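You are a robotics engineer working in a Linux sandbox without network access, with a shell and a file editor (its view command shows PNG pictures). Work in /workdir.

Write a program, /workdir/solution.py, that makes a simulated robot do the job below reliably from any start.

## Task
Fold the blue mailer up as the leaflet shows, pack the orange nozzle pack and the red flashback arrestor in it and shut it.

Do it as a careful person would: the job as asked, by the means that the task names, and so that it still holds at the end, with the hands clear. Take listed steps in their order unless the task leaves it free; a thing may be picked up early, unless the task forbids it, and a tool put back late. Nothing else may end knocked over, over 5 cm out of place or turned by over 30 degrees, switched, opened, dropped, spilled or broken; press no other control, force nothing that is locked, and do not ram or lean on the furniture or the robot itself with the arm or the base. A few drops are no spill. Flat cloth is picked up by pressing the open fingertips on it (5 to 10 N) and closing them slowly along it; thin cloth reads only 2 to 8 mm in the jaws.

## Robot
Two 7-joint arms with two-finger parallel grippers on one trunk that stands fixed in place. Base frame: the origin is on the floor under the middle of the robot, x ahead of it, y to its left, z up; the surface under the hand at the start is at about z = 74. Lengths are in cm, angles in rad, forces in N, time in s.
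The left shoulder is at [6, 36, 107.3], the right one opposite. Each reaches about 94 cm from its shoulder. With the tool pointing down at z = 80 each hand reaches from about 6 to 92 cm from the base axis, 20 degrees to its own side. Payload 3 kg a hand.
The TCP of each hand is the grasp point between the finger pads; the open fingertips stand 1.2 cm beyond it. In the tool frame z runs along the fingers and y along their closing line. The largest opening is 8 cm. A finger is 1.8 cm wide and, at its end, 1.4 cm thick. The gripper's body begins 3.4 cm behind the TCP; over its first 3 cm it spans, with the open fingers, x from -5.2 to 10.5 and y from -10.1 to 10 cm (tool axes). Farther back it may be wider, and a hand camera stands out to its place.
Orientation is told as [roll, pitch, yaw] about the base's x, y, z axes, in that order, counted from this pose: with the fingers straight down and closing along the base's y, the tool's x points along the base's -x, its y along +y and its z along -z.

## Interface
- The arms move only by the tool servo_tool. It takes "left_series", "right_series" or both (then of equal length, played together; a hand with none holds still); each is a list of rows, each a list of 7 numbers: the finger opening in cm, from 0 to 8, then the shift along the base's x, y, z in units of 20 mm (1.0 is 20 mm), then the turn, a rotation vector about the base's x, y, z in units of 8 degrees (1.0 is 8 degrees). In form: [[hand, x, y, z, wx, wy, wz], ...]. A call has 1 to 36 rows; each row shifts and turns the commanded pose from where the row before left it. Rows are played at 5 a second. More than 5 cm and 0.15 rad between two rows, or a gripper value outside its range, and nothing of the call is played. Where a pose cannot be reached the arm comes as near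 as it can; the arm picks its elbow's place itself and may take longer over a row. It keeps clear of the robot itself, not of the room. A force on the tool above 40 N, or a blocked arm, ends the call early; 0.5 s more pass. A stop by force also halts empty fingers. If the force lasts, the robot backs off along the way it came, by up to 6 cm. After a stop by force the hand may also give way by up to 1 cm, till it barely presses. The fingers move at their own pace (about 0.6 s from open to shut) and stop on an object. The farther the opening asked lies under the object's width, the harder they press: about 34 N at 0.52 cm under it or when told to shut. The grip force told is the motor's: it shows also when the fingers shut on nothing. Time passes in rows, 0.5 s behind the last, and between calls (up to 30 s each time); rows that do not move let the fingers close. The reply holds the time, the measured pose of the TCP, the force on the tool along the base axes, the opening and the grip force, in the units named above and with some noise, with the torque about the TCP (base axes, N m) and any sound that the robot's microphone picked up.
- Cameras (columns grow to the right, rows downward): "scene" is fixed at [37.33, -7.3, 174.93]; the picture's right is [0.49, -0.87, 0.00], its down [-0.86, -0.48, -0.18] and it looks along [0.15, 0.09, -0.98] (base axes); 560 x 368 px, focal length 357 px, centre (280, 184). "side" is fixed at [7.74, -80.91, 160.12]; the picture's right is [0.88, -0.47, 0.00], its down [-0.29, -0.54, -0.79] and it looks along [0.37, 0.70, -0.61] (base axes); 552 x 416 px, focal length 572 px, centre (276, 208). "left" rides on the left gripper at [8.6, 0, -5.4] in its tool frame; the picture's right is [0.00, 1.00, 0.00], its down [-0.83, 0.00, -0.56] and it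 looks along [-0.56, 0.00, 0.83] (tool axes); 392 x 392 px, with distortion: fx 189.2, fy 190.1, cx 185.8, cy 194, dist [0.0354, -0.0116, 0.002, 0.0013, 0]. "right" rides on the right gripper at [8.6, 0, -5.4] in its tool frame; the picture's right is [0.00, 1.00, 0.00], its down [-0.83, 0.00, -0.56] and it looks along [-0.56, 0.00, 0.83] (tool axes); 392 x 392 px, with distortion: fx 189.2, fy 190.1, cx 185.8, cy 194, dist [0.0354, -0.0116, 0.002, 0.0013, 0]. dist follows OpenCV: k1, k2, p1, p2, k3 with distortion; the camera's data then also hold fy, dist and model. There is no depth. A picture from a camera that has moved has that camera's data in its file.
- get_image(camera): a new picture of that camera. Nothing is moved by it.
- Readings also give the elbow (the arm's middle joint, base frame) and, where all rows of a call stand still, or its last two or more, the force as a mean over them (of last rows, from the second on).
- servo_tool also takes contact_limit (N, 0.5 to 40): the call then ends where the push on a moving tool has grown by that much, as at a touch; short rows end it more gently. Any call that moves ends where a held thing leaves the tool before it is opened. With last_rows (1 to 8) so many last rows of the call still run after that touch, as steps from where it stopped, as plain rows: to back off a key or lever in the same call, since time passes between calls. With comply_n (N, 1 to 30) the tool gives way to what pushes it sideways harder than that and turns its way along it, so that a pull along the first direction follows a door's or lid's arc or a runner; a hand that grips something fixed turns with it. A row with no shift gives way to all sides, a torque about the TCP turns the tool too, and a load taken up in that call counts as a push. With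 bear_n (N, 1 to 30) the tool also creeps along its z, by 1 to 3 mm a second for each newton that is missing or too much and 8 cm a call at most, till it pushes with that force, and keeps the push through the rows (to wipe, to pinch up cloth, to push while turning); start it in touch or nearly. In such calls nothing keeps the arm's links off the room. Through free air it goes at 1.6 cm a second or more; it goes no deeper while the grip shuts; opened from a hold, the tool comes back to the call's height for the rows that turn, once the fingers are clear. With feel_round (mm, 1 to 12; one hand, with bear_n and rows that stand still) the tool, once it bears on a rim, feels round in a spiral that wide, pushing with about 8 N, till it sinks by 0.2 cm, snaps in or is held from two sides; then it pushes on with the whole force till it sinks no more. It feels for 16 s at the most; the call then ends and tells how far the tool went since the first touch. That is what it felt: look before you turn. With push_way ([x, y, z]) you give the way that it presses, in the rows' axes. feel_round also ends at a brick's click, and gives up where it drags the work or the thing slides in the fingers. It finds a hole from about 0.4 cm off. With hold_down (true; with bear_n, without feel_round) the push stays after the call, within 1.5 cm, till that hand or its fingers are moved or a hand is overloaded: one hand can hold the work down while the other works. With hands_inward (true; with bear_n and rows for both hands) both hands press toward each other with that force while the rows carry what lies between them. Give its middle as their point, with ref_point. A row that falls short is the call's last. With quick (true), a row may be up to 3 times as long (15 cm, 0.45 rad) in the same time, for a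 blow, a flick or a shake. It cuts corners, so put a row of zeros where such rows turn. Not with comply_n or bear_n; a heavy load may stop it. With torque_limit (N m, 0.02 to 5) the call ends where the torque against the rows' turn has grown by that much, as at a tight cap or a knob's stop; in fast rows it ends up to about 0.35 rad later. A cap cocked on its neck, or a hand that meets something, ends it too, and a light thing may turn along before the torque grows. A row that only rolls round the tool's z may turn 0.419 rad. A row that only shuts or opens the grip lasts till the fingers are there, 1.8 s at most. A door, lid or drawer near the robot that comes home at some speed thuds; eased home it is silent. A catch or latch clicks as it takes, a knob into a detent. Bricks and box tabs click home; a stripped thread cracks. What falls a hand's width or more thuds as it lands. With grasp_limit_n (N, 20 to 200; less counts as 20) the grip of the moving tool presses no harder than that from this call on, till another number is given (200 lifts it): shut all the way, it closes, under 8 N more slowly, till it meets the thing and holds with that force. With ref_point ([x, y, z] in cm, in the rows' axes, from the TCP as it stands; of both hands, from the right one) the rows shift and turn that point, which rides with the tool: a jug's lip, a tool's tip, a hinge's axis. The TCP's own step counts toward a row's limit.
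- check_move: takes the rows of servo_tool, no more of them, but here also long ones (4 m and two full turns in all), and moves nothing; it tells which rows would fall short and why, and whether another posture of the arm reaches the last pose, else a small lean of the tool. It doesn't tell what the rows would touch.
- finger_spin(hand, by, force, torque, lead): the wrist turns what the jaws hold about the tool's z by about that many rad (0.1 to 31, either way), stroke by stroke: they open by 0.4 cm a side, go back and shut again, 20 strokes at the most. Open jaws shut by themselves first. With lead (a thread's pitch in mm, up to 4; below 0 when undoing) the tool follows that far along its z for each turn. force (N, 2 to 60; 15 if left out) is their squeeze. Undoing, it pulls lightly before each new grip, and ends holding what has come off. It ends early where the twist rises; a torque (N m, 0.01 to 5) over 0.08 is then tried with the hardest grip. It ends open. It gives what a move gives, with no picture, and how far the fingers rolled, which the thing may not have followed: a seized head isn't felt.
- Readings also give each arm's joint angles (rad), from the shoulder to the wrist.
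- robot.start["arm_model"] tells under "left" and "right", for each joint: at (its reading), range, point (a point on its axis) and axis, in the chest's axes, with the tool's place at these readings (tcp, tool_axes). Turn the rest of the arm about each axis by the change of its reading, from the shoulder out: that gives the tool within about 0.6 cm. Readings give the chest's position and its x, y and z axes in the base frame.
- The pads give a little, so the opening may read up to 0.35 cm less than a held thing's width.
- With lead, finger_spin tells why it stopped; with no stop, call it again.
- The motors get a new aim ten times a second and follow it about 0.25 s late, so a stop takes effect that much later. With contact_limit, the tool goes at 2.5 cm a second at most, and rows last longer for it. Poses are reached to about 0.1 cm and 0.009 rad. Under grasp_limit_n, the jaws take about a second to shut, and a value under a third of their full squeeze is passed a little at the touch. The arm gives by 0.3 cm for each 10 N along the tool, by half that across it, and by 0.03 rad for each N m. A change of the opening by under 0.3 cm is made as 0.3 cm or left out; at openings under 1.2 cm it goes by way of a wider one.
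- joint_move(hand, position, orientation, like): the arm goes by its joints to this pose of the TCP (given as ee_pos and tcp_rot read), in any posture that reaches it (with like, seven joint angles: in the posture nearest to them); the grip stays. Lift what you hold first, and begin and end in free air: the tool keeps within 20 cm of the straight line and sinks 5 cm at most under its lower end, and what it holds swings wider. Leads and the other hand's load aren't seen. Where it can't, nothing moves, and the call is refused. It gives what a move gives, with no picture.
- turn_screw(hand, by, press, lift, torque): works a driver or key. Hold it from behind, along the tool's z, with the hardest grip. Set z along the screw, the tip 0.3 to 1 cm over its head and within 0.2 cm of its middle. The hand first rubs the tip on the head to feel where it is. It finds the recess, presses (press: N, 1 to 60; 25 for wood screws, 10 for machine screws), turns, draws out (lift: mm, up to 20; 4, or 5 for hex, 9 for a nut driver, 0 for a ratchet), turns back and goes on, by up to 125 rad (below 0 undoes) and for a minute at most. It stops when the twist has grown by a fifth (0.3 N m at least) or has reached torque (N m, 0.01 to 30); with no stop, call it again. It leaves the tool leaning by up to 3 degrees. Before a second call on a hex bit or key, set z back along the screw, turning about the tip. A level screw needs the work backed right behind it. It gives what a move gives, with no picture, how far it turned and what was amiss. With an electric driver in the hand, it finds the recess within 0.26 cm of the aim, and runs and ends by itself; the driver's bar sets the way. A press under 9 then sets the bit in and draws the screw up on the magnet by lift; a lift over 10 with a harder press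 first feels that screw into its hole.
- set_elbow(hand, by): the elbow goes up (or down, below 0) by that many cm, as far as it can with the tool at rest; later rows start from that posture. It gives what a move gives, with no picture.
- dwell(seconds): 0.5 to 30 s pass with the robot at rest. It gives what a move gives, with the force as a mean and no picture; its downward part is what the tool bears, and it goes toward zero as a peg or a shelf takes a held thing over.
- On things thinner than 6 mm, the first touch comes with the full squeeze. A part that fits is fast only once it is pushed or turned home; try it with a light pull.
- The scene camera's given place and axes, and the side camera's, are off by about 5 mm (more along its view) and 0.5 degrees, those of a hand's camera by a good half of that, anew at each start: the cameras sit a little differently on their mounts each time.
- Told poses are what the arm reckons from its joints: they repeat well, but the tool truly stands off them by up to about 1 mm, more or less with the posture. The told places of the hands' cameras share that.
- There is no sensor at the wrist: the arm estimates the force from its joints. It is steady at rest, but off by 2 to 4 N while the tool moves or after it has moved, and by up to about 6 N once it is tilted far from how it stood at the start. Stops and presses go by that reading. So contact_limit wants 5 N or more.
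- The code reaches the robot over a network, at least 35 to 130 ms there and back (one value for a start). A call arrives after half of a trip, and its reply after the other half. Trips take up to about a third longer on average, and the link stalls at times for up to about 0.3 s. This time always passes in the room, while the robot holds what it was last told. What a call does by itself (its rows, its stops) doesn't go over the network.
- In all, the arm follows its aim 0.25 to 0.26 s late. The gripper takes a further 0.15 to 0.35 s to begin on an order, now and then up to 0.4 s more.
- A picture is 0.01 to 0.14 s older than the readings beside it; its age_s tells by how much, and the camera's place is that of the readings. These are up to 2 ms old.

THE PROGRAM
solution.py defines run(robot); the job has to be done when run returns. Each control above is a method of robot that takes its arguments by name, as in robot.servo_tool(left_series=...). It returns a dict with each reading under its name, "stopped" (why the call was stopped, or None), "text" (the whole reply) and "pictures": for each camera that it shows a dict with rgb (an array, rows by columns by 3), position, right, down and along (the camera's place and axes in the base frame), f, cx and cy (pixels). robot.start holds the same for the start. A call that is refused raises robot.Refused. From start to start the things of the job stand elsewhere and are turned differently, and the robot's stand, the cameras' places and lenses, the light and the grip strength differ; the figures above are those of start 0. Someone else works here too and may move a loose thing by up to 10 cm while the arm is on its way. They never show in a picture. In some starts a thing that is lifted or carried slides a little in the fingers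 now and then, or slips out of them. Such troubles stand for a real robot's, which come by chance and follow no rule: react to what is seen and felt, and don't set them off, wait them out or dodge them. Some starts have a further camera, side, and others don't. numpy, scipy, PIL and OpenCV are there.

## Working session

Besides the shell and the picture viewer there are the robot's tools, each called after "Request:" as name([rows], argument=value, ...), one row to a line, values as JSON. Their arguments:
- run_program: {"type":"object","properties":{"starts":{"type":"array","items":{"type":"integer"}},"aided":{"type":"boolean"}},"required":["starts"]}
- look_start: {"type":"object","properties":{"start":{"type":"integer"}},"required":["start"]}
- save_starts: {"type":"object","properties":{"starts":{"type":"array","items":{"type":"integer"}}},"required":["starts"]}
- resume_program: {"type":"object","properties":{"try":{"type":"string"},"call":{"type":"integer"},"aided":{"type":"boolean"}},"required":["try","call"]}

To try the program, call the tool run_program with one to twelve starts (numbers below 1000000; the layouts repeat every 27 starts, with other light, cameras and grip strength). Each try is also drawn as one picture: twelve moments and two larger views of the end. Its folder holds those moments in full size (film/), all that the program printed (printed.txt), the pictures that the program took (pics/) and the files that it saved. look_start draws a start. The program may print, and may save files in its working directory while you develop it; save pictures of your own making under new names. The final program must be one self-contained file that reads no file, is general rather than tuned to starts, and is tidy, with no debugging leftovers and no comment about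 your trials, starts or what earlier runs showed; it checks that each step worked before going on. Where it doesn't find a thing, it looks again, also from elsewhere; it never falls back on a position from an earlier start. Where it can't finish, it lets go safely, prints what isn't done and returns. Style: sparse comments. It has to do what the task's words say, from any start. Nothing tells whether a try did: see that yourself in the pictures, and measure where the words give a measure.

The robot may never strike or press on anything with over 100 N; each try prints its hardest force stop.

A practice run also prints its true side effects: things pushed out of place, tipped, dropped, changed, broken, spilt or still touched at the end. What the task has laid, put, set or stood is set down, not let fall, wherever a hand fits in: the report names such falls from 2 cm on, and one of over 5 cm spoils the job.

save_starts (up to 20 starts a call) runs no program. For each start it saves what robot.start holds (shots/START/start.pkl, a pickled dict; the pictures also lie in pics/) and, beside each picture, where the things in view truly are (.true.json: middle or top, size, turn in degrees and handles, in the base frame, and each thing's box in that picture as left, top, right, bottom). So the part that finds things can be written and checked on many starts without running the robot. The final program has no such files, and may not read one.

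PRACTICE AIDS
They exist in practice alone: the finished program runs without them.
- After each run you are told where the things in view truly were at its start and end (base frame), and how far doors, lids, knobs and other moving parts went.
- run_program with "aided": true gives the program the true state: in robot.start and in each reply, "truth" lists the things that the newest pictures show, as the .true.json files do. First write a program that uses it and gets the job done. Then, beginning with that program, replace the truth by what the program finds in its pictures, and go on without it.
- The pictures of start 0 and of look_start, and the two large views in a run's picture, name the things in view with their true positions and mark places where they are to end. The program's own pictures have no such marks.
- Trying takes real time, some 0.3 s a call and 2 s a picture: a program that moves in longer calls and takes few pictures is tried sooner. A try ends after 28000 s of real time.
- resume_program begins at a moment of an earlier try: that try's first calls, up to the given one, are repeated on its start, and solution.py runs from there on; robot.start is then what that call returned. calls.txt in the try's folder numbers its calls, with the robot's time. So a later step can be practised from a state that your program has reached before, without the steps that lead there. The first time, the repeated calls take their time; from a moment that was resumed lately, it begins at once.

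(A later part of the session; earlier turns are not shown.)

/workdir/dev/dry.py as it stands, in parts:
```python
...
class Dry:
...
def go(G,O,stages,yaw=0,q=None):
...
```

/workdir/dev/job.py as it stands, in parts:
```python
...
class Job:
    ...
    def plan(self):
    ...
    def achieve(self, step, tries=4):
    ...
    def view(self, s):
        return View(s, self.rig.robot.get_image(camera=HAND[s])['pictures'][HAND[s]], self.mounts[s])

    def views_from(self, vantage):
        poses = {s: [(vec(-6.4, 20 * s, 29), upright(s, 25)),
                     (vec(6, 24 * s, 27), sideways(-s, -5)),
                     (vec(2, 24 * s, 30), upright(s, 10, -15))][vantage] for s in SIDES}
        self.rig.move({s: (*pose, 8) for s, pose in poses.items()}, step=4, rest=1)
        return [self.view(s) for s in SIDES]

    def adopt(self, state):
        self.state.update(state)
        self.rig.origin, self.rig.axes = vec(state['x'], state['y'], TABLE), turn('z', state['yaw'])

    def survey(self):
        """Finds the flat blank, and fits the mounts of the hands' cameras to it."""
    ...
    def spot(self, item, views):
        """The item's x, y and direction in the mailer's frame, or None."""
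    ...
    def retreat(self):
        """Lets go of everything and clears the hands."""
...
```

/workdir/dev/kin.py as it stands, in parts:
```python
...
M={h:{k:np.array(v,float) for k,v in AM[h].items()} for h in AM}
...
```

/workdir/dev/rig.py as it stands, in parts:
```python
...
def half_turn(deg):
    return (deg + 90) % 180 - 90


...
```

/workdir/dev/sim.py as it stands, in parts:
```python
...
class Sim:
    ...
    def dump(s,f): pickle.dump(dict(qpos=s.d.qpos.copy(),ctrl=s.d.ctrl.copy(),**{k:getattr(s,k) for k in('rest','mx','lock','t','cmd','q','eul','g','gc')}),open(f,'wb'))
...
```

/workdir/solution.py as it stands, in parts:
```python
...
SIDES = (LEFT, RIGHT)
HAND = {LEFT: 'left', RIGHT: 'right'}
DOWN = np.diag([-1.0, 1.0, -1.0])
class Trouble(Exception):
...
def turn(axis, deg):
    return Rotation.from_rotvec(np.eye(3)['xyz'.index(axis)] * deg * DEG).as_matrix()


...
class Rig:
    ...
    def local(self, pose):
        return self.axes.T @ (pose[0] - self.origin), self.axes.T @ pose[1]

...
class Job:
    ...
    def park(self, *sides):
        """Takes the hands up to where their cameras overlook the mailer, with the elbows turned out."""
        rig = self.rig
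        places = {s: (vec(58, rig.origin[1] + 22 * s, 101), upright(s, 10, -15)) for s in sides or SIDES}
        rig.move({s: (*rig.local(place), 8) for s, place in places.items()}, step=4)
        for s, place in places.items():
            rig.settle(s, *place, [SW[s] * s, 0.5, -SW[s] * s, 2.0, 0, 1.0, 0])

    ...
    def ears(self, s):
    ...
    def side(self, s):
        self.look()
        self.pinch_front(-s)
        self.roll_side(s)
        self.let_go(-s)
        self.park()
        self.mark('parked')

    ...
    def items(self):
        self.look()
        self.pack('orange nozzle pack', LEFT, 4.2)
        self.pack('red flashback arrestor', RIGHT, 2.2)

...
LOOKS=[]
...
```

```bash
cd /workdir; cat > dev/dbg.py <<'E'


import pickle, sys, time, copy
np.set_printoptions(precision=2, suppress=True, linewidth=200)
def note(*a):
    with open('marks.txt','a') as f: print(*a,file=f)
NAME={'front':'front wall','back':'back wall','lid':'lid','tuck':'tuck flap'}
SHORT={'x':'x','y':'y','yaw':'yaw','front':'F','back':'B','lid':'Lid','tuck':'T'}
for s_ in SIDES:
    for k_,(v_,w_) in {'front ear':('front ear','Fe'),'back ear':('back ear','Be'),'outer':('outer wall','O'),'top':('wall top','T'),'inner':('inner wall','I'),'wing':('lid wing','W')}.items():
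        NAME[k_,s_]=HAND[s_]+' '+v_; SHORT[k_,s_]=HAND[s_][0]+w_
SH={'blue mailer '+v:SHORT[k] for k,v in NAME.items()}
TN={'nozzle pack':'orange nozzle pack','flashback arrestor':'red flashback arrestor'}
def caller():
    f=sys._getframe(1); names=[]
    while f:
        if isinstance(f.f_locals.get('self'),Job) and f.f_code.co_name not in('achieve',) and f.f_code.co_filename==Job.plan.__code__.co_filename and f.f_lineno<DBG_LINE: names.append((f.f_code.co_name,f.f_lineno))
        f=f.f_back
    return '%s:%d'%names[0] if names else '-'
DBG_LINE=note.__code__.co_firstlineno
class Spy:
    def __init__(s,robot):
        s.r=robot; s.start=robot.start; s.Refused=robot.Refused; s.log=[]; s.tr={}; s.cur={}; s.n=0; s.shown={}; s.w=''; s.O0=None; s.job=None; s.it={}; s.last=robot.start; s.see(robot.start,'start','')
    def ang(s): return {SH[k]:s.tr[k]['now'] for k in SH if k in s.tr}
    def see(s,r,tag,name):
        s.cur={t['name']:t for t in r.get('truth',[])}; s.tr.update(s.cur); m=s.tr.get('blue mailer'); o=''
        if 'left_ee_pos' in r and name!='get_image':
            s.last=r
            ex=[l for l in r.get('text','').split('\n') if l and not l.startswith(('left_','right_','clock','chest','left joints','right joints','stops so far'))]
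            if ex and s.n: o+=' NOTE '+' '.join(ex)[:130]
            s.log.append(dict(tag=tag,n=s.n,t=r['clock'],q={h:np.array(r[h+'_joint angles']) for h in('left','right')},pose={h:(np.array(r[h+'_ee_pos']),Rotation.from_euler('xyz',r[h+'_tcp_rot']).as_matrix()@DOWN) for h in('left','right')},g={h:r[h+'_grip_width'] for h in('left','right')},F={h:r[h+'_wrist_force'] for h in('left','right')},floor=m and (turn('z',m['yaw']+90),np.array(m['centre'])),ang=s.ang(),O0=s.O0 or (m and m['centre']),truth=s.cur))
            if tag.startswith(('lock_side','jaws','pinch','take','squeeze')): o+=' g%.2f/%.2f'%(r['left_grip_width'],r['right_grip_width'])
            for h in ('left','right'):
                F=np.linalg.norm(r[h+'_wrist_force'])
                if F>26: o+=' %sF%.0f'%(h[0],F)
        if m:
            s.O0=s.O0 or m['centre']
            ch={k:a for k,a in s.ang().items() if abs(a-s.shown.get(k,0))>2.5}; s.shown.update(ch)
            o+=''.join(f" {k}={a:.0f}" for k,a in ch.items())
            w=np.array([*m['centre'],m['yaw']*.2])
            if isinstance(s.w,str) or np.abs(w-s.w).max()>.25: s.w=w; o+=' @%.1f,%.1f,%.1f y%.0f'%(*(np.array(m['centre'])-[0,0,74.15]),m['yaw']+90)+(f" t{m['tilt']}" if m['tilt'] else '')
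            for n in TN.values():
                if n in s.cur:
                    c=np.array(s.cur[n]['centre'])
                    if np.abs(c-s.it.get(n,0)).max()>.35: s.it[n]=c; o+=' %s%s y%.0f t%s'%(n[:3],c-m['centre'],s.cur[n]['yaw'],s.cur[n]['tilt'])
        if o: note(f'[{s.n}] {tag}{o}')
        return r
    def __getattr__(s,name):
        def f(**k):
            s.n+=1
            try: r=getattr(s.r,name)(**k)
            except s.Refused as e: note(f'[{s.n}] {caller()} REFUSED {str(e)[:150]}'); s.n-=1; raise
            return s.see(r,caller(),name)
        return f
def true_state(t):
    m=t['blue mailer']; st={k:t.get('blue mailer '+v,{}).get('now',0) for k,v in NAME.items()}
    st['lid']+=st['back']; st.update(x=m['centre'][0],y=m['centre'][1],yaw=m['yaw']+90.); return st
def debug(robot,resume=None,stop=None,hook=None):
    spy=Spy(robot); LOOKS=[]; STATES=[]; G=globals(); locate0=G['locate']; t0=time.time()
    def locate(views,guesses,loose):
        c=time.process_time(); state,share=locate0(views,guesses,loose); tag=caller()
        o=f'   {tag} share {share:.2f} n{len(views)} {time.process_time()-c:.1f}s'
        if 'blue mailer' in spy.tr:
            t=true_state(spy.tr); o+=' '+' '.join(f"{SHORT[k]}{state[k]-t[k]:+.2f}" for k in POSE)+' '+' '.join(f"{SHORT[k]}{state[k]:.0f}({t[k]:.0f})" for k in loose if k in SHORT and (abs(state[k]-t[k])>2.5 or k in('front','back','lid')))
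        else: o+=' '+' '.join(f"{SHORT[k]}{state[k]:.1f}" for k in POSE)+' '+' '.join(f"{SHORT[k]}{state[k]:.0f}" for k in loose)
        note(o); LOOKS.append(dict(tag=tag.split(':')[0],n=spy.n,pics=[(v.side,v.told) for v in views],guesses=copy.deepcopy(guesses),loose=list(loose),state=dict(state),share=share,mounts=copy.deepcopy(spy.job.mounts),truth=dict(spy.tr)))
        return state,share
    G['locate']=locate
    def wrap(name,after):
        f0=getattr(Job,name)
        def f(job,*a,**k):
            r=f0(job,*a,**k); after(job,a,r); return r
        setattr(Job,name,f)
    def seen(job,a,r):
        t=spy.tr.get(TN[a[0].name]); o=''
        if t: o='true %s %.0f'%(job.rig.local((np.array(t['centre']),np.eye(3)))[0][:2],half_turn(t['yaw']-job.state['yaw']))
        note('   close',a[0].name,r,o)
    wrap('close_look',seen)
    wrap('packed',lambda job,a,r: r and note('   packed',a[0].name,job.spot(a[0],job.views)))
    def surveyed(job,a,r):
        note('   survey',{k:np.round(v,2) for k,v in job.mounts.items()},' '.join(f"{k}{job.state[k]-(true_state(spy.tr)[k] if spy.tr else 0):+.2f}" for k in POSE))
    wrap('survey',surveyed)
    init=Trouble.__init__
    Trouble.__init__=lambda e,*a:(init(e,*a),note('TROUBLE',caller(),str(a[0])[:170]))[0]
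    job=spy.job=Job(spy); plan=job.plan(); total=len(plan)
    try:
        if resume:
            job.mounts={s:np.array(v) for s,v in resume['mounts'].items()}; job.adopt(resume['state']); job.loose=resume['loose']; job.locked=set(resume['locked']); plan=plan[resume['step']:]
            job.views=[job.view(s) for s in SIDES]
        else: job.survey()
        if hook: hook(job)
        while plan and total-len(plan)!=stop:
            STATES.append(dict(call=spy.n,step=total-len(plan),state={k:float(v) for k,v in job.state.items()},loose=list(job.loose),locked=list(job.locked),mounts={s:v.tolist() for s,v in job.mounts.items()}))
            note('==',total-len(plan),plan[0].what,'call',spy.n,'clock %.0f real %.0f'%(spy.last['clock'],time.time()-t0))
            job.achieve(plan[0]); plan.pop(0)
    except Trouble as trouble:
        job.retreat(); print(f'Stopped: {trouble}. Not done: ' + '; '.join(step.what for step in plan) + '.')
    finally:
        STATES.append(dict(call=spy.n,step=total-len(plan),state={k:float(v) for k,v in job.state.items()},loose=list(job.loose),locked=list(job.locked),mounts={s:v.tolist() for s,v in job.mounts.items()}))
        note('== end call',spy.n,'clock %.0f real %.0f'%(spy.last['clock'],time.time()-t0),' '.join('%s=%.0f'%x for x in spy.ang().items()))
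        pickle.dump(LOOKS,open('looks.pkl','wb')); pickle.dump(spy.log,open('log.pkl','wb')); pickle.dump(STATES,open('states.pkl','wb'))
E
cat > dev/mk.py <<'E'
"""mk.py [final] [from=RUN:STEP] [stop=N] [x=file] : builds solution.py"""
import sys,glob,pickle
a=dict(x.split('=') if '=' in x else (x,1) for x in sys.argv[1:])
src=''.join(open(f'/workdir/dev/{f}.py').read() for f in ('rig','see','job'))
if 'final' not in a:
    res=None
    if 'from' in a:
        run,step=a['from'].split(':'); d=sorted(glob.glob(f'/workdir/runs/{run}*'))[-1]
        res=[s for s in pickle.load(open(d+'/states.pkl','rb')) if s['step']==int(step)][0]; print(d,'call',res['call'])
    src+=open('/workdir/dev/dbg.py').read()+('hook=None\n')+(open(f"/workdir/dev/{a['x']}.py").read() if 'x' in a else '')
    src+=f"\ndef run(robot):\n    debug(robot,{res!r},{a.get('stop')},hook)\n"
open('/workdir/solution.py','w').write(src); compile(src,'solution.py','exec')
E
cat > dev/cmp.py <<'E'
"""Dry run of the whole plan (kinematics only); compares old and new jobs' paths."""
import sys; sys.path.insert(0,'/workdir/dev')
import dry,numpy as np
from kin import M
np.set_printoptions(precision=2,suppress=True,linewidth=200)
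def load(files):
    G={}
    for f in files: exec(compile(open(f'/workdir/dev/{f}.py').read(),f,'exec'),G)
    return G
def new(O,yaw=0,only=None,G=None,pre=None):
    G=G or load(['rig','see','job']); r=dry.Dry(O,yaw); J=G['Job']; job=J(r); job.adopt({'x':O[0],'y':O[1],'yaw':yaw})
    J.has_moved=lambda j,s:False; J.view=lambda j,s:None; J.check_hold=lambda *a:None; J.make_room=lambda j:None; J.packed=lambda j,i:False
    J.spot=lambda j,it,v:np.array([8.,34 if it.orange else -32,G.get('IY',0)])
    G['Rig'].width=lambda rig,s:0.6 if rig.reading[G['HAND'][s]+'_grip_width']<.3 else rig.reading[G['HAND'][s]+'_grip_width']
    marks=[]
    for i,st in enumerate(job.plan()):
        if only is None or i in only:
            n=len(r.log); job.park()
            if pre: pre(job,i)
            st.act(); job.views_from(0)
            for e in r.log[n:]: e['tag']='%d %s'%(i,st.what)
        if st.outcomes: job.state.update(st.outcomes[0])
    return r
def worst(r):
    out={}
    for e in r.log:
        for h,x in e['err'].items():
            lo,hi=M[h]['range'].T; m=np.minimum(e['q'][h]-lo,hi-e['q'][h]); m[3]=min(m[3],e['q'][h][3]-.55); v=m.min()-(x if x>.1 else 0)
            if v<out.get((e['tag'],h[0]),(9,))[0]: out[e['tag'],h[0]]=(v,'j%d'%(m.argmin()+1))
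    return out
if __name__=='__main__':
    O=(52,4); G=load(['rig_old','see_old','job_old'])
    a=dry.go(G,O,'park;back_wall;front_wall;ears(1);ears(-1);side(1);side(-1);items;flaps;lower_lid;shut'); b=new(O)
    from scipy.spatial import cKDTree
    feat=lambda log,h:np.array([np.r_[e['pose'][h][0],e['pose'][h][1].ravel()*8,e['g'][h]/2] for e in log])
    for h in M:
        d,_=cKDTree(feat(b.log,h)).query(feat(a.log,h)); o={}
        for e,x in zip(a.log,d): o[e['tag']]=max(o.get(e['tag'],0),x)
        print(h,{k:round(v,2) for k,v in o.items() if v>.05})
    print(len(a.log),len(b.log),{k:v for k,v in worst(b).items() if v[0]<.15})
E
python3 dev/cmp.py
```

```text
[0, 0, 0]
left {'back_wall:B rest': np.float64(0.07), 'back_wall:B under': np.float64(4.33), 'back_wall:parked': np.float64(4.21), 'front_wall:parked': np.float64(1.64), 'ears(1):parked': np.float64(5.88), 'ears(-1):parked': np.float64(1.12), 'side(1):S pressed': np.float64(1.85), 'side(1):parked': np.float64(3.43), 'side(-1):parked': np.float64(3.77), 'items:down': np.float64(0.38), 'items:parked': np.float64(3.75), 'flaps:grip': np.float64(0.4), 'flaps:T over': np.float64(0.34), 'flaps:T free': np.float64(0.41), 'flaps:W twisted': np.float64(0.24), 'flaps:W behind': np.float64(0.28), 'flaps:W over': np.float64(0.24), 'flaps:W shut': np.float64(0.23), 'flaps:L over': np.float64(0.23), 'flaps:parked': np.float64(7.55), 'lower_lid:L 100': np.float64(0.21), 'lower_lid:L 120': np.float64(0.22), 'lower_lid:L 140': np.float64(0.16), 'lower_lid:L 160': np.float64(0.22), 'lower_lid:parked': np.float64(6.43), 'shut:parked': np.float64(6.23)}
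right {'back_wall:parked': np.float64(2.41), 'front_wall:parked': np.float64(4.77), 'ears(1):parked': np.float64(1.12), 'ears(-1):parked': np.float64(5.06), 'side(1):parked': np.float64(3.77), 'side(-1):S pressed': np.float64(1.85), 'side(-1):parked': np.float64(1.94), 'items:down': np.float64(0.38), 'items:parked': np.float64(3.83), 'flaps:grip': np.float64(0.26), 'flaps:T over': np.float64(0.23), 'flaps:T free': np.float64(0.23), 'flaps:W twisted': np.float64(0.24), 'flaps:W behind': np.float64(0.28), 'flaps:W over': np.float64(0.24), 'flaps:W shut': np.float64(0.23), 'flaps:L over': np.float64(0.23), 'flaps:parked': np.float64(5.99), 'shut:parked': np.float64(4.97)}
1824 1889 {('1 fold the back wall up', 'r'): (np.float64(0.02590664370628959), 'j7'), ('2 fold the front wall up', 'r'): (np.float64(0.12597225370455067), 'j5')}
```

```bash
cd /workdir; python3 dev/mk.py
```

```text
(no output)
```

Request:
run_program(starts=[100,110,114], aided=true)

```text
start 100: the program ran to its end; ended at 226 s after 115 calls; force stops 0; side effects: none; picture: runs/055_start100/film.png
truly, at the start (base frame, cm): blue mailer middle [48.4, -4.2, 74.1], turned -90.0 degrees; orange nozzle pack middle [55.2, 39.2, 74.9], turned -119.0 degrees; blue mailer inside top [48.8, -4.2, 74.3], turned -90.0 degrees; red flashback arrestor middle [55.1, -27.3, 75.0], turned -128.0 degrees; blue mailer left back ear middle [57.5, 8.0, 74.1], turned to 0.0 degrees (shut 90.0, open 0.0); blue mailer left lid wing middle [66.9, 6.9, 74.1], turned to 0.0 degrees (shut 90.0, open 0.0); blue mailer left inner wall middle [48.3, 15.7, 74.1], turned to 0.0 degrees (shut 90.0, open 0.0); blue mailer left wall top middle [48.3, 12.2, 74.1], turned to 0.0 degrees (shut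 90.0, open 0.0); blue mailer left outer wall middle [48.3, 8.8, 74.1], turned to 0.0 degrees (shut 90.0, open 0.0); blue mailer right back ear middle [57.6, -16.5, 74.1], turned to 0.0 degrees (shut 90.0, open 0.0); blue mailer right lid wing middle [67.0, -15.2, 74.1], turned to 0.0 degrees (shut 90.0, open 0.0); blue mailer right wall top middle [48.4, -20.7, 74.1], turned to 0.0 degrees (shut 90.0, open 0.0); blue mailer right inner wall middle [48.4, -24.2, 74.1], turned to 0.0 degrees (shut 90.0, open 0.0); blue mailer right outer wall middle [48.4, -17.2, 74.1], turned to 0.0 degrees (shut 90.0, open 0.0); blue mailer lid middle [66.8, -4.2, 74.1], turned to -0.0 degrees (shut 90.0, open 0.0); blue mailer back wall middle [57.7, -4.2, 74.1], turned to -0.0 degrees (shut 90.0, open 0.0)
truly, at the end (base frame, cm): blue mailer middle [48.3, -4.5, 74.2], turned -93.0 degrees; orange nozzle pack middle [55.2, 39.2, 74.9], turned -119.0 degrees; blue mailer inside top [48.7, -4.6, 74.3], turned -93.0 degrees; red flashback arrestor middle [55.3, -38.3, 75.0], turned -129.0 degrees; blue mailer right inner wall middle [47.1, -24.4, 74.2], turned to -0.0 degrees (shut 90.0, open 0.0); blue mailer right wall top middle [47.3, -21.0, 74.2], turned to -0.0 degrees (shut 90.0, open 0.0); blue mailer left inner wall middle [49.4, 15.3, 74.2], turned to -0.0 degrees (shut 90.0, open 0.0); blue mailer right front ear middle [38.4, -16.2, 74.2], turned to 0.0 degrees (shut 90.0, open 0.0); blue mailer left wall top middle [49.2, 11.9, 74.2], turned to -0.0 degrees (shut 90.0, open 0.0); blue mailer right outer wall middle [47.5, -17.5, 74.2], turned to 0.1 degrees (shut 90.0, open 0.0); blue mailer left front ear middle [39.8, 8.2, 74.2], turned to 0.0 degrees (shut 90.0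, open 0.0); blue mailer left outer wall middle [49.0, 8.4, 74.2], turned to 0.1 degrees (shut 90.0, open 0.0); blue mailer right back ear middle [56.6, -17.3, 74.7], turned to -0.0 degrees (shut 90.0, open 0.0); blue mailer left back ear middle [58.1, 7.1, 74.7], turned to -0.0 degrees (shut 90.0, open 0.0); blue mailer front wall middle [39.0, -4.0, 74.2], turned to 0.1 degrees (shut 90.0, open 0.0); blue mailer right lid wing middle [65.9, -16.6, 76.5], turned to -0.0 degrees (shut 90.0, open 0.0)
truly, parts that move: blue mailer left back ear turns from 90 (shut) to 0 (open) degrees: 0 at the start, 0 to 0 on the way, -0 at the end; blue mailer left lid wing turns from 90 (shut) to 0 (open) degrees: 0 at the start, 0 to 1.4 on the way, 1.3 at the end; blue mailer left inner wall turns from 90 (shut) to 0 (open) degrees: 0 at the start, 0 to 0 on the way, -0 at the end; blue mailer left wall top turns from 90 (shut) to 0 (open) degrees: 0 at the start, 0 to 0 on the way, -0 at the end; blue mailer left outer wall turns from 90 (shut) to 0 (open) degrees: 0 at the start, 0 to 0.2 on the way, 0.1 at the end; blue mailer right back ear turns from 90 (shut) to 0 (open) degrees: 0 at the start, 0 to 0 on the way, -0 at the end; blue mailer right lid wing turns from 90 (shut) to 0 (open) degrees: 0 at the start, 0 to 0 on the way, -0 at the end; blue mailer right wall top turns from 90 (shut) to 0 (open) degrees: 0 at the start, 0 to 0 on the way, -0 at the end
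Stopped: could not fold the back wall up. Not done: fold the back wall up; fold the front wall up; fold the left ears in; fold the right ears in; fold and lock the left side; fold and lock the right side; pack the nozzle pack; pack the flashback arrestor; fold the wings and the tuck flap; lower the lid; shut the lid.

start 110: the program ran to its end; ended at 693 s after 288 calls; force stops 1, the hardest at 40 N; side effects: none; picture: runs/055_start110/film.png
truly, at the start (base frame, cm): blue mailer middle [52.5, -2.0, 74.1], turned -90.0 degrees; orange nozzle pack middle [61.8, 35.2, 74.9], turned -107.0 degrees; blue mailer inside top [52.9, -2.0, 74.3], turned -90.0 degrees; red flashback arrestor middle [59.9, -30.4, 75.0], turned -170.0 degrees; blue mailer right inner wall middle [52.5, -21.9, 74.1], turned to 0.0 degrees (shut 90.0, open 0.0); blue mailer right wall top middle [52.5, -18.5, 74.1], turned to 0.0 degrees (shut 90.0, open 0.0); blue mailer right outer wall middle [52.5, -15.0, 74.1], turned to 0.0 degrees (shut 90.0, open 0.0); blue mailer right front ear middle [43.3, -14.2, 74.1], turned to -0.0 degrees (shut 90.0, open 0.0); blue mailer right back ear middle [61.7, -14.2, 74.1], turned to 0.0 degrees (shut 90.0, open 0.0); blue mailer front wall middle [43.2, -2.0, 74.1], turned to 0.0 degrees (shut 90.0, open 0.0); blue mailer left inner wall middle [52.5, 17.9, 74.1], turned to 0.0 degrees (shut 90.0, open 0.0); blue mailer left wall top middle [52.5, 14.5, 74.1], turned to 0.0 degrees (shut 90.0, open 0.0); blue mailer left outer wall middle [52.5, 11.0, 74.1], turned to 0.0 degrees (shut 90.0, open 0.0); blue mailer left back ear middle [61.7, 10.3, 74.1], turned to 0.0 degrees (shut 90.0, open 0.0); blue mailer back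 wall middle [61.8, -2.0, 74.1], turned to -0.0 degrees (shut 90.0, open 0.0); blue mailer right lid wing middle [71.0, -13.0, 74.1], turned to 0.0 degrees (shut 90.0, open 0.0)
truly, at the end (base frame, cm): blue mailer middle [53.9, -1.5, 74.1], turned -88.0 degrees; orange nozzle pack middle [53.7, 2.3, 75.2], turned -177.0 degrees; blue mailer inside top [54.3, -1.5, 74.3], turned -88.0 degrees; red flashback arrestor middle [53.1, -5.4, 75.3], turned -180.0 degrees; blue mailer right wall top middle [54.2, -11.0, 80.5], turned to 89.1 degrees (shut 90.0, open 0.0); blue mailer left wall top middle [53.6, 8.0, 80.5], turned to 89.0 degrees (shut 90.0, open 0.0); blue mailer right front ear middle [50.8, -11.1, 77.2], turned to 89.5 degrees (shut 90.0, open 0.0); blue mailer left front ear middle [50.2, 7.9, 77.2], turned to 89.5 degrees (shut 90.0, open 0.0); blue mailer right lid wing middle [54.2, -9.6, 78.1], turned to 103.0 degrees (shut 90.0, open 0.0); blue mailer right outer wall middle [54.2, -11.3, 77.3], turned to 89.6 degrees (shut 90.0, open 0.0); blue mailer left lid wing middle [53.7, 6.7, 78.1], turned to 103.2 degrees (shut 90.0, open 0.0); blue mailer left outer wall middle [53.6, 8.4, 77.3], turned to 89.6 degrees (shut 90.0, open 0.0); blue mailer right inner wall middle [54.2, -10.6, 77.4], turned to 90.2 degrees (shut 90.0, open 0.0); blue mailer left inner wall middle [53.6, 7.7, 77.4], turned to 90.3 degrees (shut 90.0, open 0.0); blue mailer left back ear middle [57.0, 8.1, 77.1], turned to 89.6 degrees (shut 90.0, open 0.0); blue mailer right back ear middle [57.5, -10.9, 77.1], turned to 89.6 degrees (shut 90.0, open 0.0)
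truly, parts that move: blue mailer right inner wall turns from 90 (shut) to 0 (open) degrees: 0 at the start, 0 to 110.4 on the way, 90.2 at the end; blue mailer right wall top turns from 90 (shut) to 0 (open) degrees: 0 at the start, -0.5 to 98.8 on the way, 89.1 at the end; blue mailer right outer wall turns from 90 (shut) to 0 (open) degrees: 0 at the start, 0 to 90.5 on the way, 89.6 at the end; blue mailer right front ear turns from 90 (shut) to 0 (open) degrees: -0 at the start, -14.2 to 164.8 on the way, 89.5 at the end; blue mailer right back ear turns from 90 (shut) to 0 (open) degrees: 0 at the start, -70.5 to 164.1 on the way, 89.6 at the end; blue mailer front wall turns from 90 (shut) to 0 (open) degrees: 0 at the start, 0 to 141.7 on the way, 89.5 at the end; blue mailer left inner wall turns from 90 (shut) to 0 (open) degrees: 0 at the start, 0 to 103.3 on the way, 90.3 at the end; blue mailer left wall top turns from 90 (shut) to 0 (open) degrees: 0 at the start, -0.5 to 95.1 on the way, 89 at the end

start 114: the program ran to its end; ended at 635 s after 268 calls; force stops 0; side effects: none; picture: runs/055_start114/film.png
truly, at the start (base frame, cm): blue mailer middle [57.5, 3.0, 74.1], turned -90.0 degrees; orange nozzle pack middle [66.1, 37.2, 74.9], turned -114.0 degrees; blue mailer inside top [57.9, 3.0, 74.3], turned -90.0 degrees; red flashback arrestor middle [68.0, -31.0, 75.0], turned 50.0 degrees; blue mailer right inner wall middle [57.5, -16.9, 74.1], turned to 0.0 degrees (shut 90.0, open 0.0); blue mailer right front ear middle [48.3, -9.2, 74.1], turned to -0.0 degrees (shut 90.0, open 0.0); blue mailer right wall top middle [57.5, -13.5, 74.1], turned to 0.0 degrees (shut 90.0, open 0.0); blue mailer right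 outer wall middle [57.5, -10.0, 74.1], turned to 0.0 degrees (shut 90.0, open 0.0); blue mailer left front ear middle [48.3, 15.3, 74.1], turned to -0.0 degrees (shut 90.0, open 0.0); blue mailer left inner wall middle [57.5, 22.9, 74.1], turned to 0.0 degrees (shut 90.0, open 0.0); blue mailer left wall top middle [57.5, 19.5, 74.1], turned to 0.0 degrees (shut 90.0, open 0.0); blue mailer right back ear middle [66.7, -9.2, 74.1], turned to 0.0 degrees (shut 90.0, open 0.0); blue mailer left outer wall middle [57.5, 16.0, 74.1], turned to 0.0 degrees (shut 90.0, open 0.0); blue mailer front wall middle [48.2, 3.0, 74.1], turned to 0.0 degrees (shut 90.0, open 0.0); blue mailer left back ear middle [66.7, 15.3, 74.1], turned to 0.0 degrees (shut 90.0, open 0.0); blue mailer back wall middle [66.8, 3.0, 74.1], turned to -0.0 degrees (shut 90.0, open 0.0)
truly, at the end (base frame, cm): blue mailer middle [58.9, 3.6, 74.1], turned -89.0 degrees; orange nozzle pack middle [59.0, 7.5, 75.2], turned -179.0 degrees; blue mailer inside top [59.3, 3.6, 74.3], turned -89.0 degrees; red flashback arrestor middle [58.8, -0.2, 75.3], turned -2.0 degrees; blue mailer right wall top middle [59.0, -6.0, 80.5], turned to 88.1 degrees (shut 90.0, open 0.0); blue mailer left wall top middle [58.7, 13.1, 80.5], turned to 87.3 degrees (shut 90.0, open 0.0); blue mailer right front ear middle [55.5, -6.0, 77.2], turned to 89.5 degrees (shut 90.0, open 0.0); blue mailer left front ear middle [55.3, 13.0, 77.2], turned to 89.5 degrees (shut 90.0, open 0.0); blue mailer right outer wall middle [59.0, -6.3, 77.3], turned to 89.6 degrees (shut 90.0, open 0.0); blue mailer right lid wing middle [59.0, -4.6, 78.0], turned to 103.0 degrees (shut 90.0, open 0.0); blue mailer left outer wall middle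 [58.7, 13.4, 77.3], turned to 89.6 degrees (shut 90.0, open 0.0); blue mailer left lid wing middle [58.8, 11.7, 78.0], turned to 103.2 degrees (shut 90.0, open 0.0); blue mailer right inner wall middle [59.0, -5.6, 77.4], turned to 91.3 degrees (shut 90.0, open 0.0); blue mailer left inner wall middle [58.7, 12.7, 77.4], turned to 92.1 degrees (shut 90.0, open 0.0); blue mailer right back ear middle [62.3, -5.9, 77.1], turned to 89.6 degrees (shut 90.0, open 0.0); blue mailer left back ear middle [62.1, 13.1, 77.1], turned to 89.6 degrees (shut 90.0, open 0.0)
truly, parts that move: blue mailer right inner wall turns from 90 (shut) to 0 (open) degrees: 0 at the start, 0 to 110.7 on the way, 91.3 at the end; blue mailer right front ear turns from 90 (shut) to 0 (open) degrees: -0 at the start, -6.4 to 166.5 on the way, 89.5 at the end; blue mailer right wall top turns from 90 (shut) to 0 (open) degrees: 0 at the start, -0.3 to 99.3 on the way, 88.1 at the end; blue mailer right outer wall turns from 90 (shut) to 0 (open) degrees: 0 at the start, 0 to 90.5 on the way, 89.6 at the end; blue mailer left front ear turns from 90 (shut) to 0 (open) degrees: -0 at the start, -6.4 to 165.5 on the way, 89.5 at the end; blue mailer left inner wall turns from 90 (shut) to 0 (open) degrees: 0 at the start, 0 to 107 on the way, 92.1 at the end; blue mailer left wall top turns from 90 (shut) to 0 (open) degrees: 0 at the start, -0.4 to 95.1 on the way, 87.3 at the end; blue mailer right back ear turns from 90 (shut) to 0 (open) degrees: 0 at the start, -76.2 to 164.9 on the way, 89.6 at the end
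```

```bash
cd /workdir; cut -c1-190 runs/055_start100/marks.txt
```

```text
[0] start @48.4,-4.2,-0.1 y0 ora[ 6.8 43.4  0.8] y-119 t0 red[  6.7 -23.1   0.9] y-128 t0
   survey:544 share 0.74 n2 0.8s x+0.09 y-0.00 yaw+0.47 
   survey:549 share 0.66 n4 0.8s x+0.07 y+0.02 yaw+0.49 
   survey {1: array([-0.1 , -0.08, -0.71,  0.03, -0.01,  0.07]), -1: array([-0.25,  0.04, -0.09,  0.01,  0.01,  0.3 ])} x+0.09 y-0.02 yaw+0.20
== 0 lift the lid off the table call 6 clock 6 real 10
   close flashback arrestor [  7.03 -22.63  49.13] true [  6.53 -23.1 ] 52
[13] slide_away:909 NOTE stopped in row 13 (right hand): the force on the tool changed by as much as was asked; the commanded pose now lies on the row's li
[14] slide_away:910 red[  6.9 -34.    0.8] y-128 t0
   close flashback arrestor [  7.07 -33.56  47.48] true [  6.69 -34.1 ] 51
   has_moved:572 share 0.81 n1 0.2s x+0.13 y+0.01 yaw+0.19 
[28] prime_back_wall:663 B=8
   look:564 share 0.95 n2 0.9s x+0.16 y+0.01 yaw-0.43 B8(8) Lid6(6)
== 1 fold the back wall up call 33 clock 62 real 82
   has_moved:572 share 0.74 n1 0.2s x+0.15 y+0.08 yaw-0.41 
[42] scoop_lid:683 @48.5,-4.4,-0.1 y-2
[43] pinch:628 g0.00/7.99
TROUBLE pinch:630 the fingers have no card between them
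   look:564 share 0.94 n2 2.4s x+0.14 y+0.01 yaw+0.40 B10(9) Lid7(7) F-1(0)
   has_moved:572 share 0.72 n1 0.2s x+0.18 y+0.03 yaw+0.47 
[62] pinch:628 g0.00/7.97
TROUBLE pinch:630 the fingers have no card between them
   look:564 share 0.94 n2 2.4s x+0.18 y-0.01 yaw-0.22 B11(10) Lid9(9) F-1(0)
   has_moved:572 share 0.73 n1 0.2s x+0.17 y+0.05 yaw-0.18 
[79] scoop_lid:682 B=11
[81] pinch:628 g0.00/7.99
TROUBLE pinch:630 the fingers have no card between them
   look:564 share 0.94 n2 2.5s x+0.15 y-0.02 yaw-0.37 B13(11) Lid10(11) F0(0)
   has_moved:572 share 0.73 n1 0.3s x+0.16 y+0.03 yaw-0.33 
[100] pinch:628 g0.00/7.99
TROUBLE pinch:630 the fingers have no card between them
   look:564 share 0.94 n2 2.3s x+0.12 y-0.01 yaw-0.37 B13(11) Lid10(11) F-0(0)
TROUBLE - could not fold the back wall up
== end call 115 clock 226 real 399 F=0 B=11 Lid=-0 T=0 lFe=0 lBe=-0 lO=0 lT=-0 lI=-0 lW=1 rFe=0 rBe=-0 rO=0 rT=-0 rI=-0 rW=-0
```

```bash
cd /workdir; grep -E '^(==|   |TROUBLE)|NOTE|REFUSED|F[0-9][0-9]' runs/055_start110/marks.txt | cut -c1-200;  grep -E '^(==|   |TROUBLE)|NOTE|REFUSED' runs/055_start114/marks.txt | grep -v has_moved | cut -c1-200
```

```text
   survey:544 share 0.59 n2 0.8s x-0.11 y-0.02 yaw+0.15 
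   survey:549 share 0.52 n4 0.8s x-0.03 y+0.24 yaw-0.21 
   survey {1: array([ 0.11,  0.43, -0.53,  0.06, -0.09,  0.13]), -1: array([ 0.04, -0.08,  0.55,  0.04, -0.01, -0.05])} x+0.08 y-0.05 yaw-0.11
== 0 lift the lid off the table call 6 clock 6 real 11
   has_moved:572 share 0.80 n1 0.2s x+0.11 y+0.04 yaw-0.13 
   look:564 share 0.95 n2 0.9s x+0.16 y-0.09 yaw+0.24 B11(11) Lid10(25)
== 1 fold the back wall up call 23 clock 44 real 61
   has_moved:572 share 0.74 n1 0.2s x+0.15 y+0.07 yaw+0.22 
[32] scoop_lid:683 NOTE stopped in row 9 (right hand): the force on the tool passed its limit at 40 N (the readings are from after the stop); the commande B=17 @52.0,-2.1,-0.1 y1
TROUBLE pinch:630 the fingers have no card between them
   look:564 share 0.93 n2 2.4s x+0.09 y-0.09 yaw+0.26 B17(16) Lid16(16) F-1(0)
   has_moved:572 share 0.74 n1 0.2s x+0.09 y+0.04 yaw+0.21 
   look:564 share 0.88 n2 2.4s x+0.03 y-0.00 yaw+0.29 B89(89) Lid59(59) F30(33)
== 2 fold the front wall up call 72 clock 158 real 339
   has_moved:572 share 0.83 n1 0.2s x+0.09 y-0.11 yaw+0.26 
   look:564 share 0.89 n2 1.2s x+0.06 y-0.09 yaw-0.07 B88(89) Lid59(59) F82(84)
== 3 fold the left ears in call 88 clock 202 real 405
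   has_moved:572 share 0.78 n1 0.2s x+0.10 y-0.02 yaw+0.03 
   look:564 share 0.67 n2 1.7s x+0.06 y-0.13 yaw-0.11 B84(89) Lid51(56) F101(88) lBe92(96) lFe101(97)
== 4 fold the right ears in call 107 clock 265 real 512
   has_moved:572 share 0.59 n1 0.2s x+0.00 y-0.17 yaw-0.00 
   look:564 share 0.64 n2 1.7s x+0.10 y-0.05 yaw-0.06 B83(87) Lid50(54) F105(86) lBe91(96) rBe91(95) lFe102(97) rFe99(95)
== 5 fold and lock the left side call 126 clock 323 real 605
   has_moved:572 share 0.61 n1 0.2s x+0.06 y+0.04 yaw-0.10 
[146] lock_side:845 NOTE heard: click, click g0.94/0.29 B=88 lI=100
   look:564 share 0.82 n2 0.9s x+0.19 y-0.09 yaw+0.09 Lid55(55) rFe-2(94)
== 6 fold and lock the right side call 155 clock 386 real 748
   has_moved:572 share 0.84 n1 0.2s x+0.10 y-0.11 yaw+0.06 
[175] lock_side:845 NOTE heard: click, click g0.29/0.94 rT=80 rI=100
   look:564 share 0.84 n2 0.5s x+0.14 y-0.10 yaw+0.22 Lid56(56)
== 7 pack the nozzle pack call 184 clock 449 real 904
   close nozzle pack [ 9.78 37.14 69.79] true [ 9.6  36.95] 71
   close nozzle pack [ 9.72 37.18 70.27] true [ 9.6  36.95] 71
   has_moved:572 share 0.70 n1 0.2s x+0.12 y-0.07 yaw-0.49 
   look:564 share 0.87 n2 0.4s x+0.18 y-0.05 yaw+0.19 Lid56(56)
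   packed nozzle pack [0.66 3.41 0.37]
== 8 pack the flashback arrestor call 202 clock 480 real 933
   packed nozzle pack [0.66 3.41 0.37]
   packed nozzle pack [0.66 3.41 0.37]
   close flashback arrestor [  5.84 -28.56   6.62] true [  5.14 -28.46] 8
   close flashback arrestor [  6.11 -28.53   7.69] true [  5.14 -28.46] 8
   has_moved:572 share 0.78 n1 0.2s x+0.14 y-0.02 yaw+0.41 
   look:564 share 0.86 n2 0.4s x+0.18 y-0.03 yaw+0.21 Lid56(56)
   packed flashback arrestor [ 0.58 -3.8  -1.58]
== 9 fold the wings and the tuck flap call 220 clock 509 real 967
   packed nozzle pack [ 0.66  3.41 -0.74]
   packed flashback arrestor [ 0.58 -3.8  -1.58]
   look:564 share 0.87 n2 1.8s x+0.20 y-0.10 yaw-0.10 Lid93(91)
== 10 lower the lid call 261 clock 623 real 1189
   packed nozzle pack [0.26 3.58 0.45]
   packed flashback arrestor [-0.03 -4.24 -7.47]
   look:564 share 0.83 n2 0.8s x+0.17 y-0.08 yaw+0.10 Lid133(131) T55(60)
== 11 shut the lid call 272 clock 655 real 1221
   packed nozzle pack [-0.97  3.23 20.69]
   packed flashback arrestor [ -0.48  -3.88 -23.4 ]
   look:564 share 0.70 n2 1.4s x+0.15 y-0.07 yaw-0.29 Lid180(181)
== end call 288 clock 693 real 1263 F=90 B=91 Lid=90 T=89 lFe=90 lBe=90 lO=90 lT=89 lI=90 lW=103 rFe=90 rBe=90 rO=90 rT=89 rI=90 rW=103
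   survey:544 share 0.60 n2 0.8s x+0.02 y+0.20 yaw-0.43 
   survey:549 share 0.50 n4 0.8s x-0.11 y+0.05 yaw-0.51 
   survey {1: array([ 0.46,  0.23, -0.45,  0.27, -0.14, -0.17]), -1: array([-0.17, -0.06, -0.66, -0.09, -0.34,  0.37])} x-0.01 y+0.06 yaw-0.39
== 0 lift the lid off the table call 6 clock 6 real 12
   look:564 share 0.94 n2 0.9s x-0.01 y+0.02 yaw+0.10 B11(10) Lid9(25)
== 1 fold the back wall up call 23 clock 43 real 64
   look:564 share 0.95 n2 2.2s x+0.05 y+0.04 yaw-0.18 B90(90) Lid58(58) F30(30)
== 2 fold the front wall up call 51 clock 114 real 273
   look:564 share 0.91 n2 1.5s x+0.00 y+0.01 yaw-0.23 B89(89) Lid57(57) F80(81)
== 3 fold the left ears in call 67 clock 154 real 344
   look:564 share 0.69 n2 1.6s x+0.01 y+0.02 yaw-0.78 B85(88) Lid50(53) F89(85)
== 4 fold the right ears in call 86 clock 211 real 441
   look:564 share 0.66 n2 1.6s x-0.05 y+0.03 yaw-0.16 B84(88) Lid49(52) F90(83) rFe99(96)
== 5 fold and lock the left side call 105 clock 270 real 539
[125] lock_side:852 NOTE heard: click, click g1.51/0.28 B=88 lT=81 lI=99
   look:564 share 0.89 n2 0.8s x-0.03 y+0.03 yaw-0.72 Lid53(53) rFe-1(96)
== 6 fold and lock the right side call 135 clock 332 real 682
[155] lock_side:845 NOTE heard: click, click g0.28/0.92 rT=81 rI=99
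   look:564 share 0.92 n2 0.5s x+0.04 y+0.02 yaw-0.90 Lid55(54)
== 7 pack the nozzle pack call 164 clock 394 real 833
   close nozzle pack [ 8.72 34.08 63.28] true [ 8.81 33.98] 64
   close nozzle pack [ 8.71 34.07 63.26] true [ 8.81 33.98] 64
   look:564 share 0.91 n2 0.4s x-0.01 y+0.01 yaw-1.00 Lid55(54)
   packed nozzle pack [0.84 4.04 0.18]
== 8 pack the flashback arrestor call 182 clock 424 real 875
   packed nozzle pack [0.84 4.04 0.18]
   packed nozzle pack [0.84 4.04 0.18]
   close flashback arrestor [  8.03 -34.41  49.58] true [  8.32 -34.22] 48
   close flashback arrestor [  8.12 -34.2   48.19] true [  8.32 -34.22] 48
   look:564 share 0.93 n2 0.4s x+0.04 y+0.01 yaw-0.90 Lid55(54)
   packed flashback arrestor [ 0.59 -4.15 -1.93]
== 9 fold the wings and the tuck flap call 200 clock 455 real 904
   packed nozzle pack [0.84 4.25 4.2 ]
   packed flashback arrestor [ 0.59 -4.15 -1.93]
   look:564 share 0.88 n2 1.9s x-0.00 y-0.01 yaw-0.38 Lid94(90) T54(60)
== 10 lower the lid call 241 clock 567 real 1124
   packed nozzle pack [ 0.52  4.32 -6.13]
   packed flashback arrestor [ -0.63  -3.94 -13.13]
   look:564 share 0.92 n2 1.0s x+0.03 y-0.04 yaw-0.51 Lid133(131) T55(60) lW106(103)
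== 11 shut the lid call 252 clock 597 real 1154
   packed nozzle pack [-1.6   3.47 26.97]
   packed flashback arrestor [ -0.53  -3.51 -16.61]
   look:564 share 0.70 n2 1.1s x+0.01 y-0.06 yaw-0.62 Lid180(182) lW106(103)
== end call 268 clock 635 real 1194 F=89 B=91 Lid=91 T=89 lFe=90 lBe=90 lO=90 lT=87 lI=92 lW=103 rFe=90 rBe=90 rO=90 rT=88 rI=91 rW=103
```

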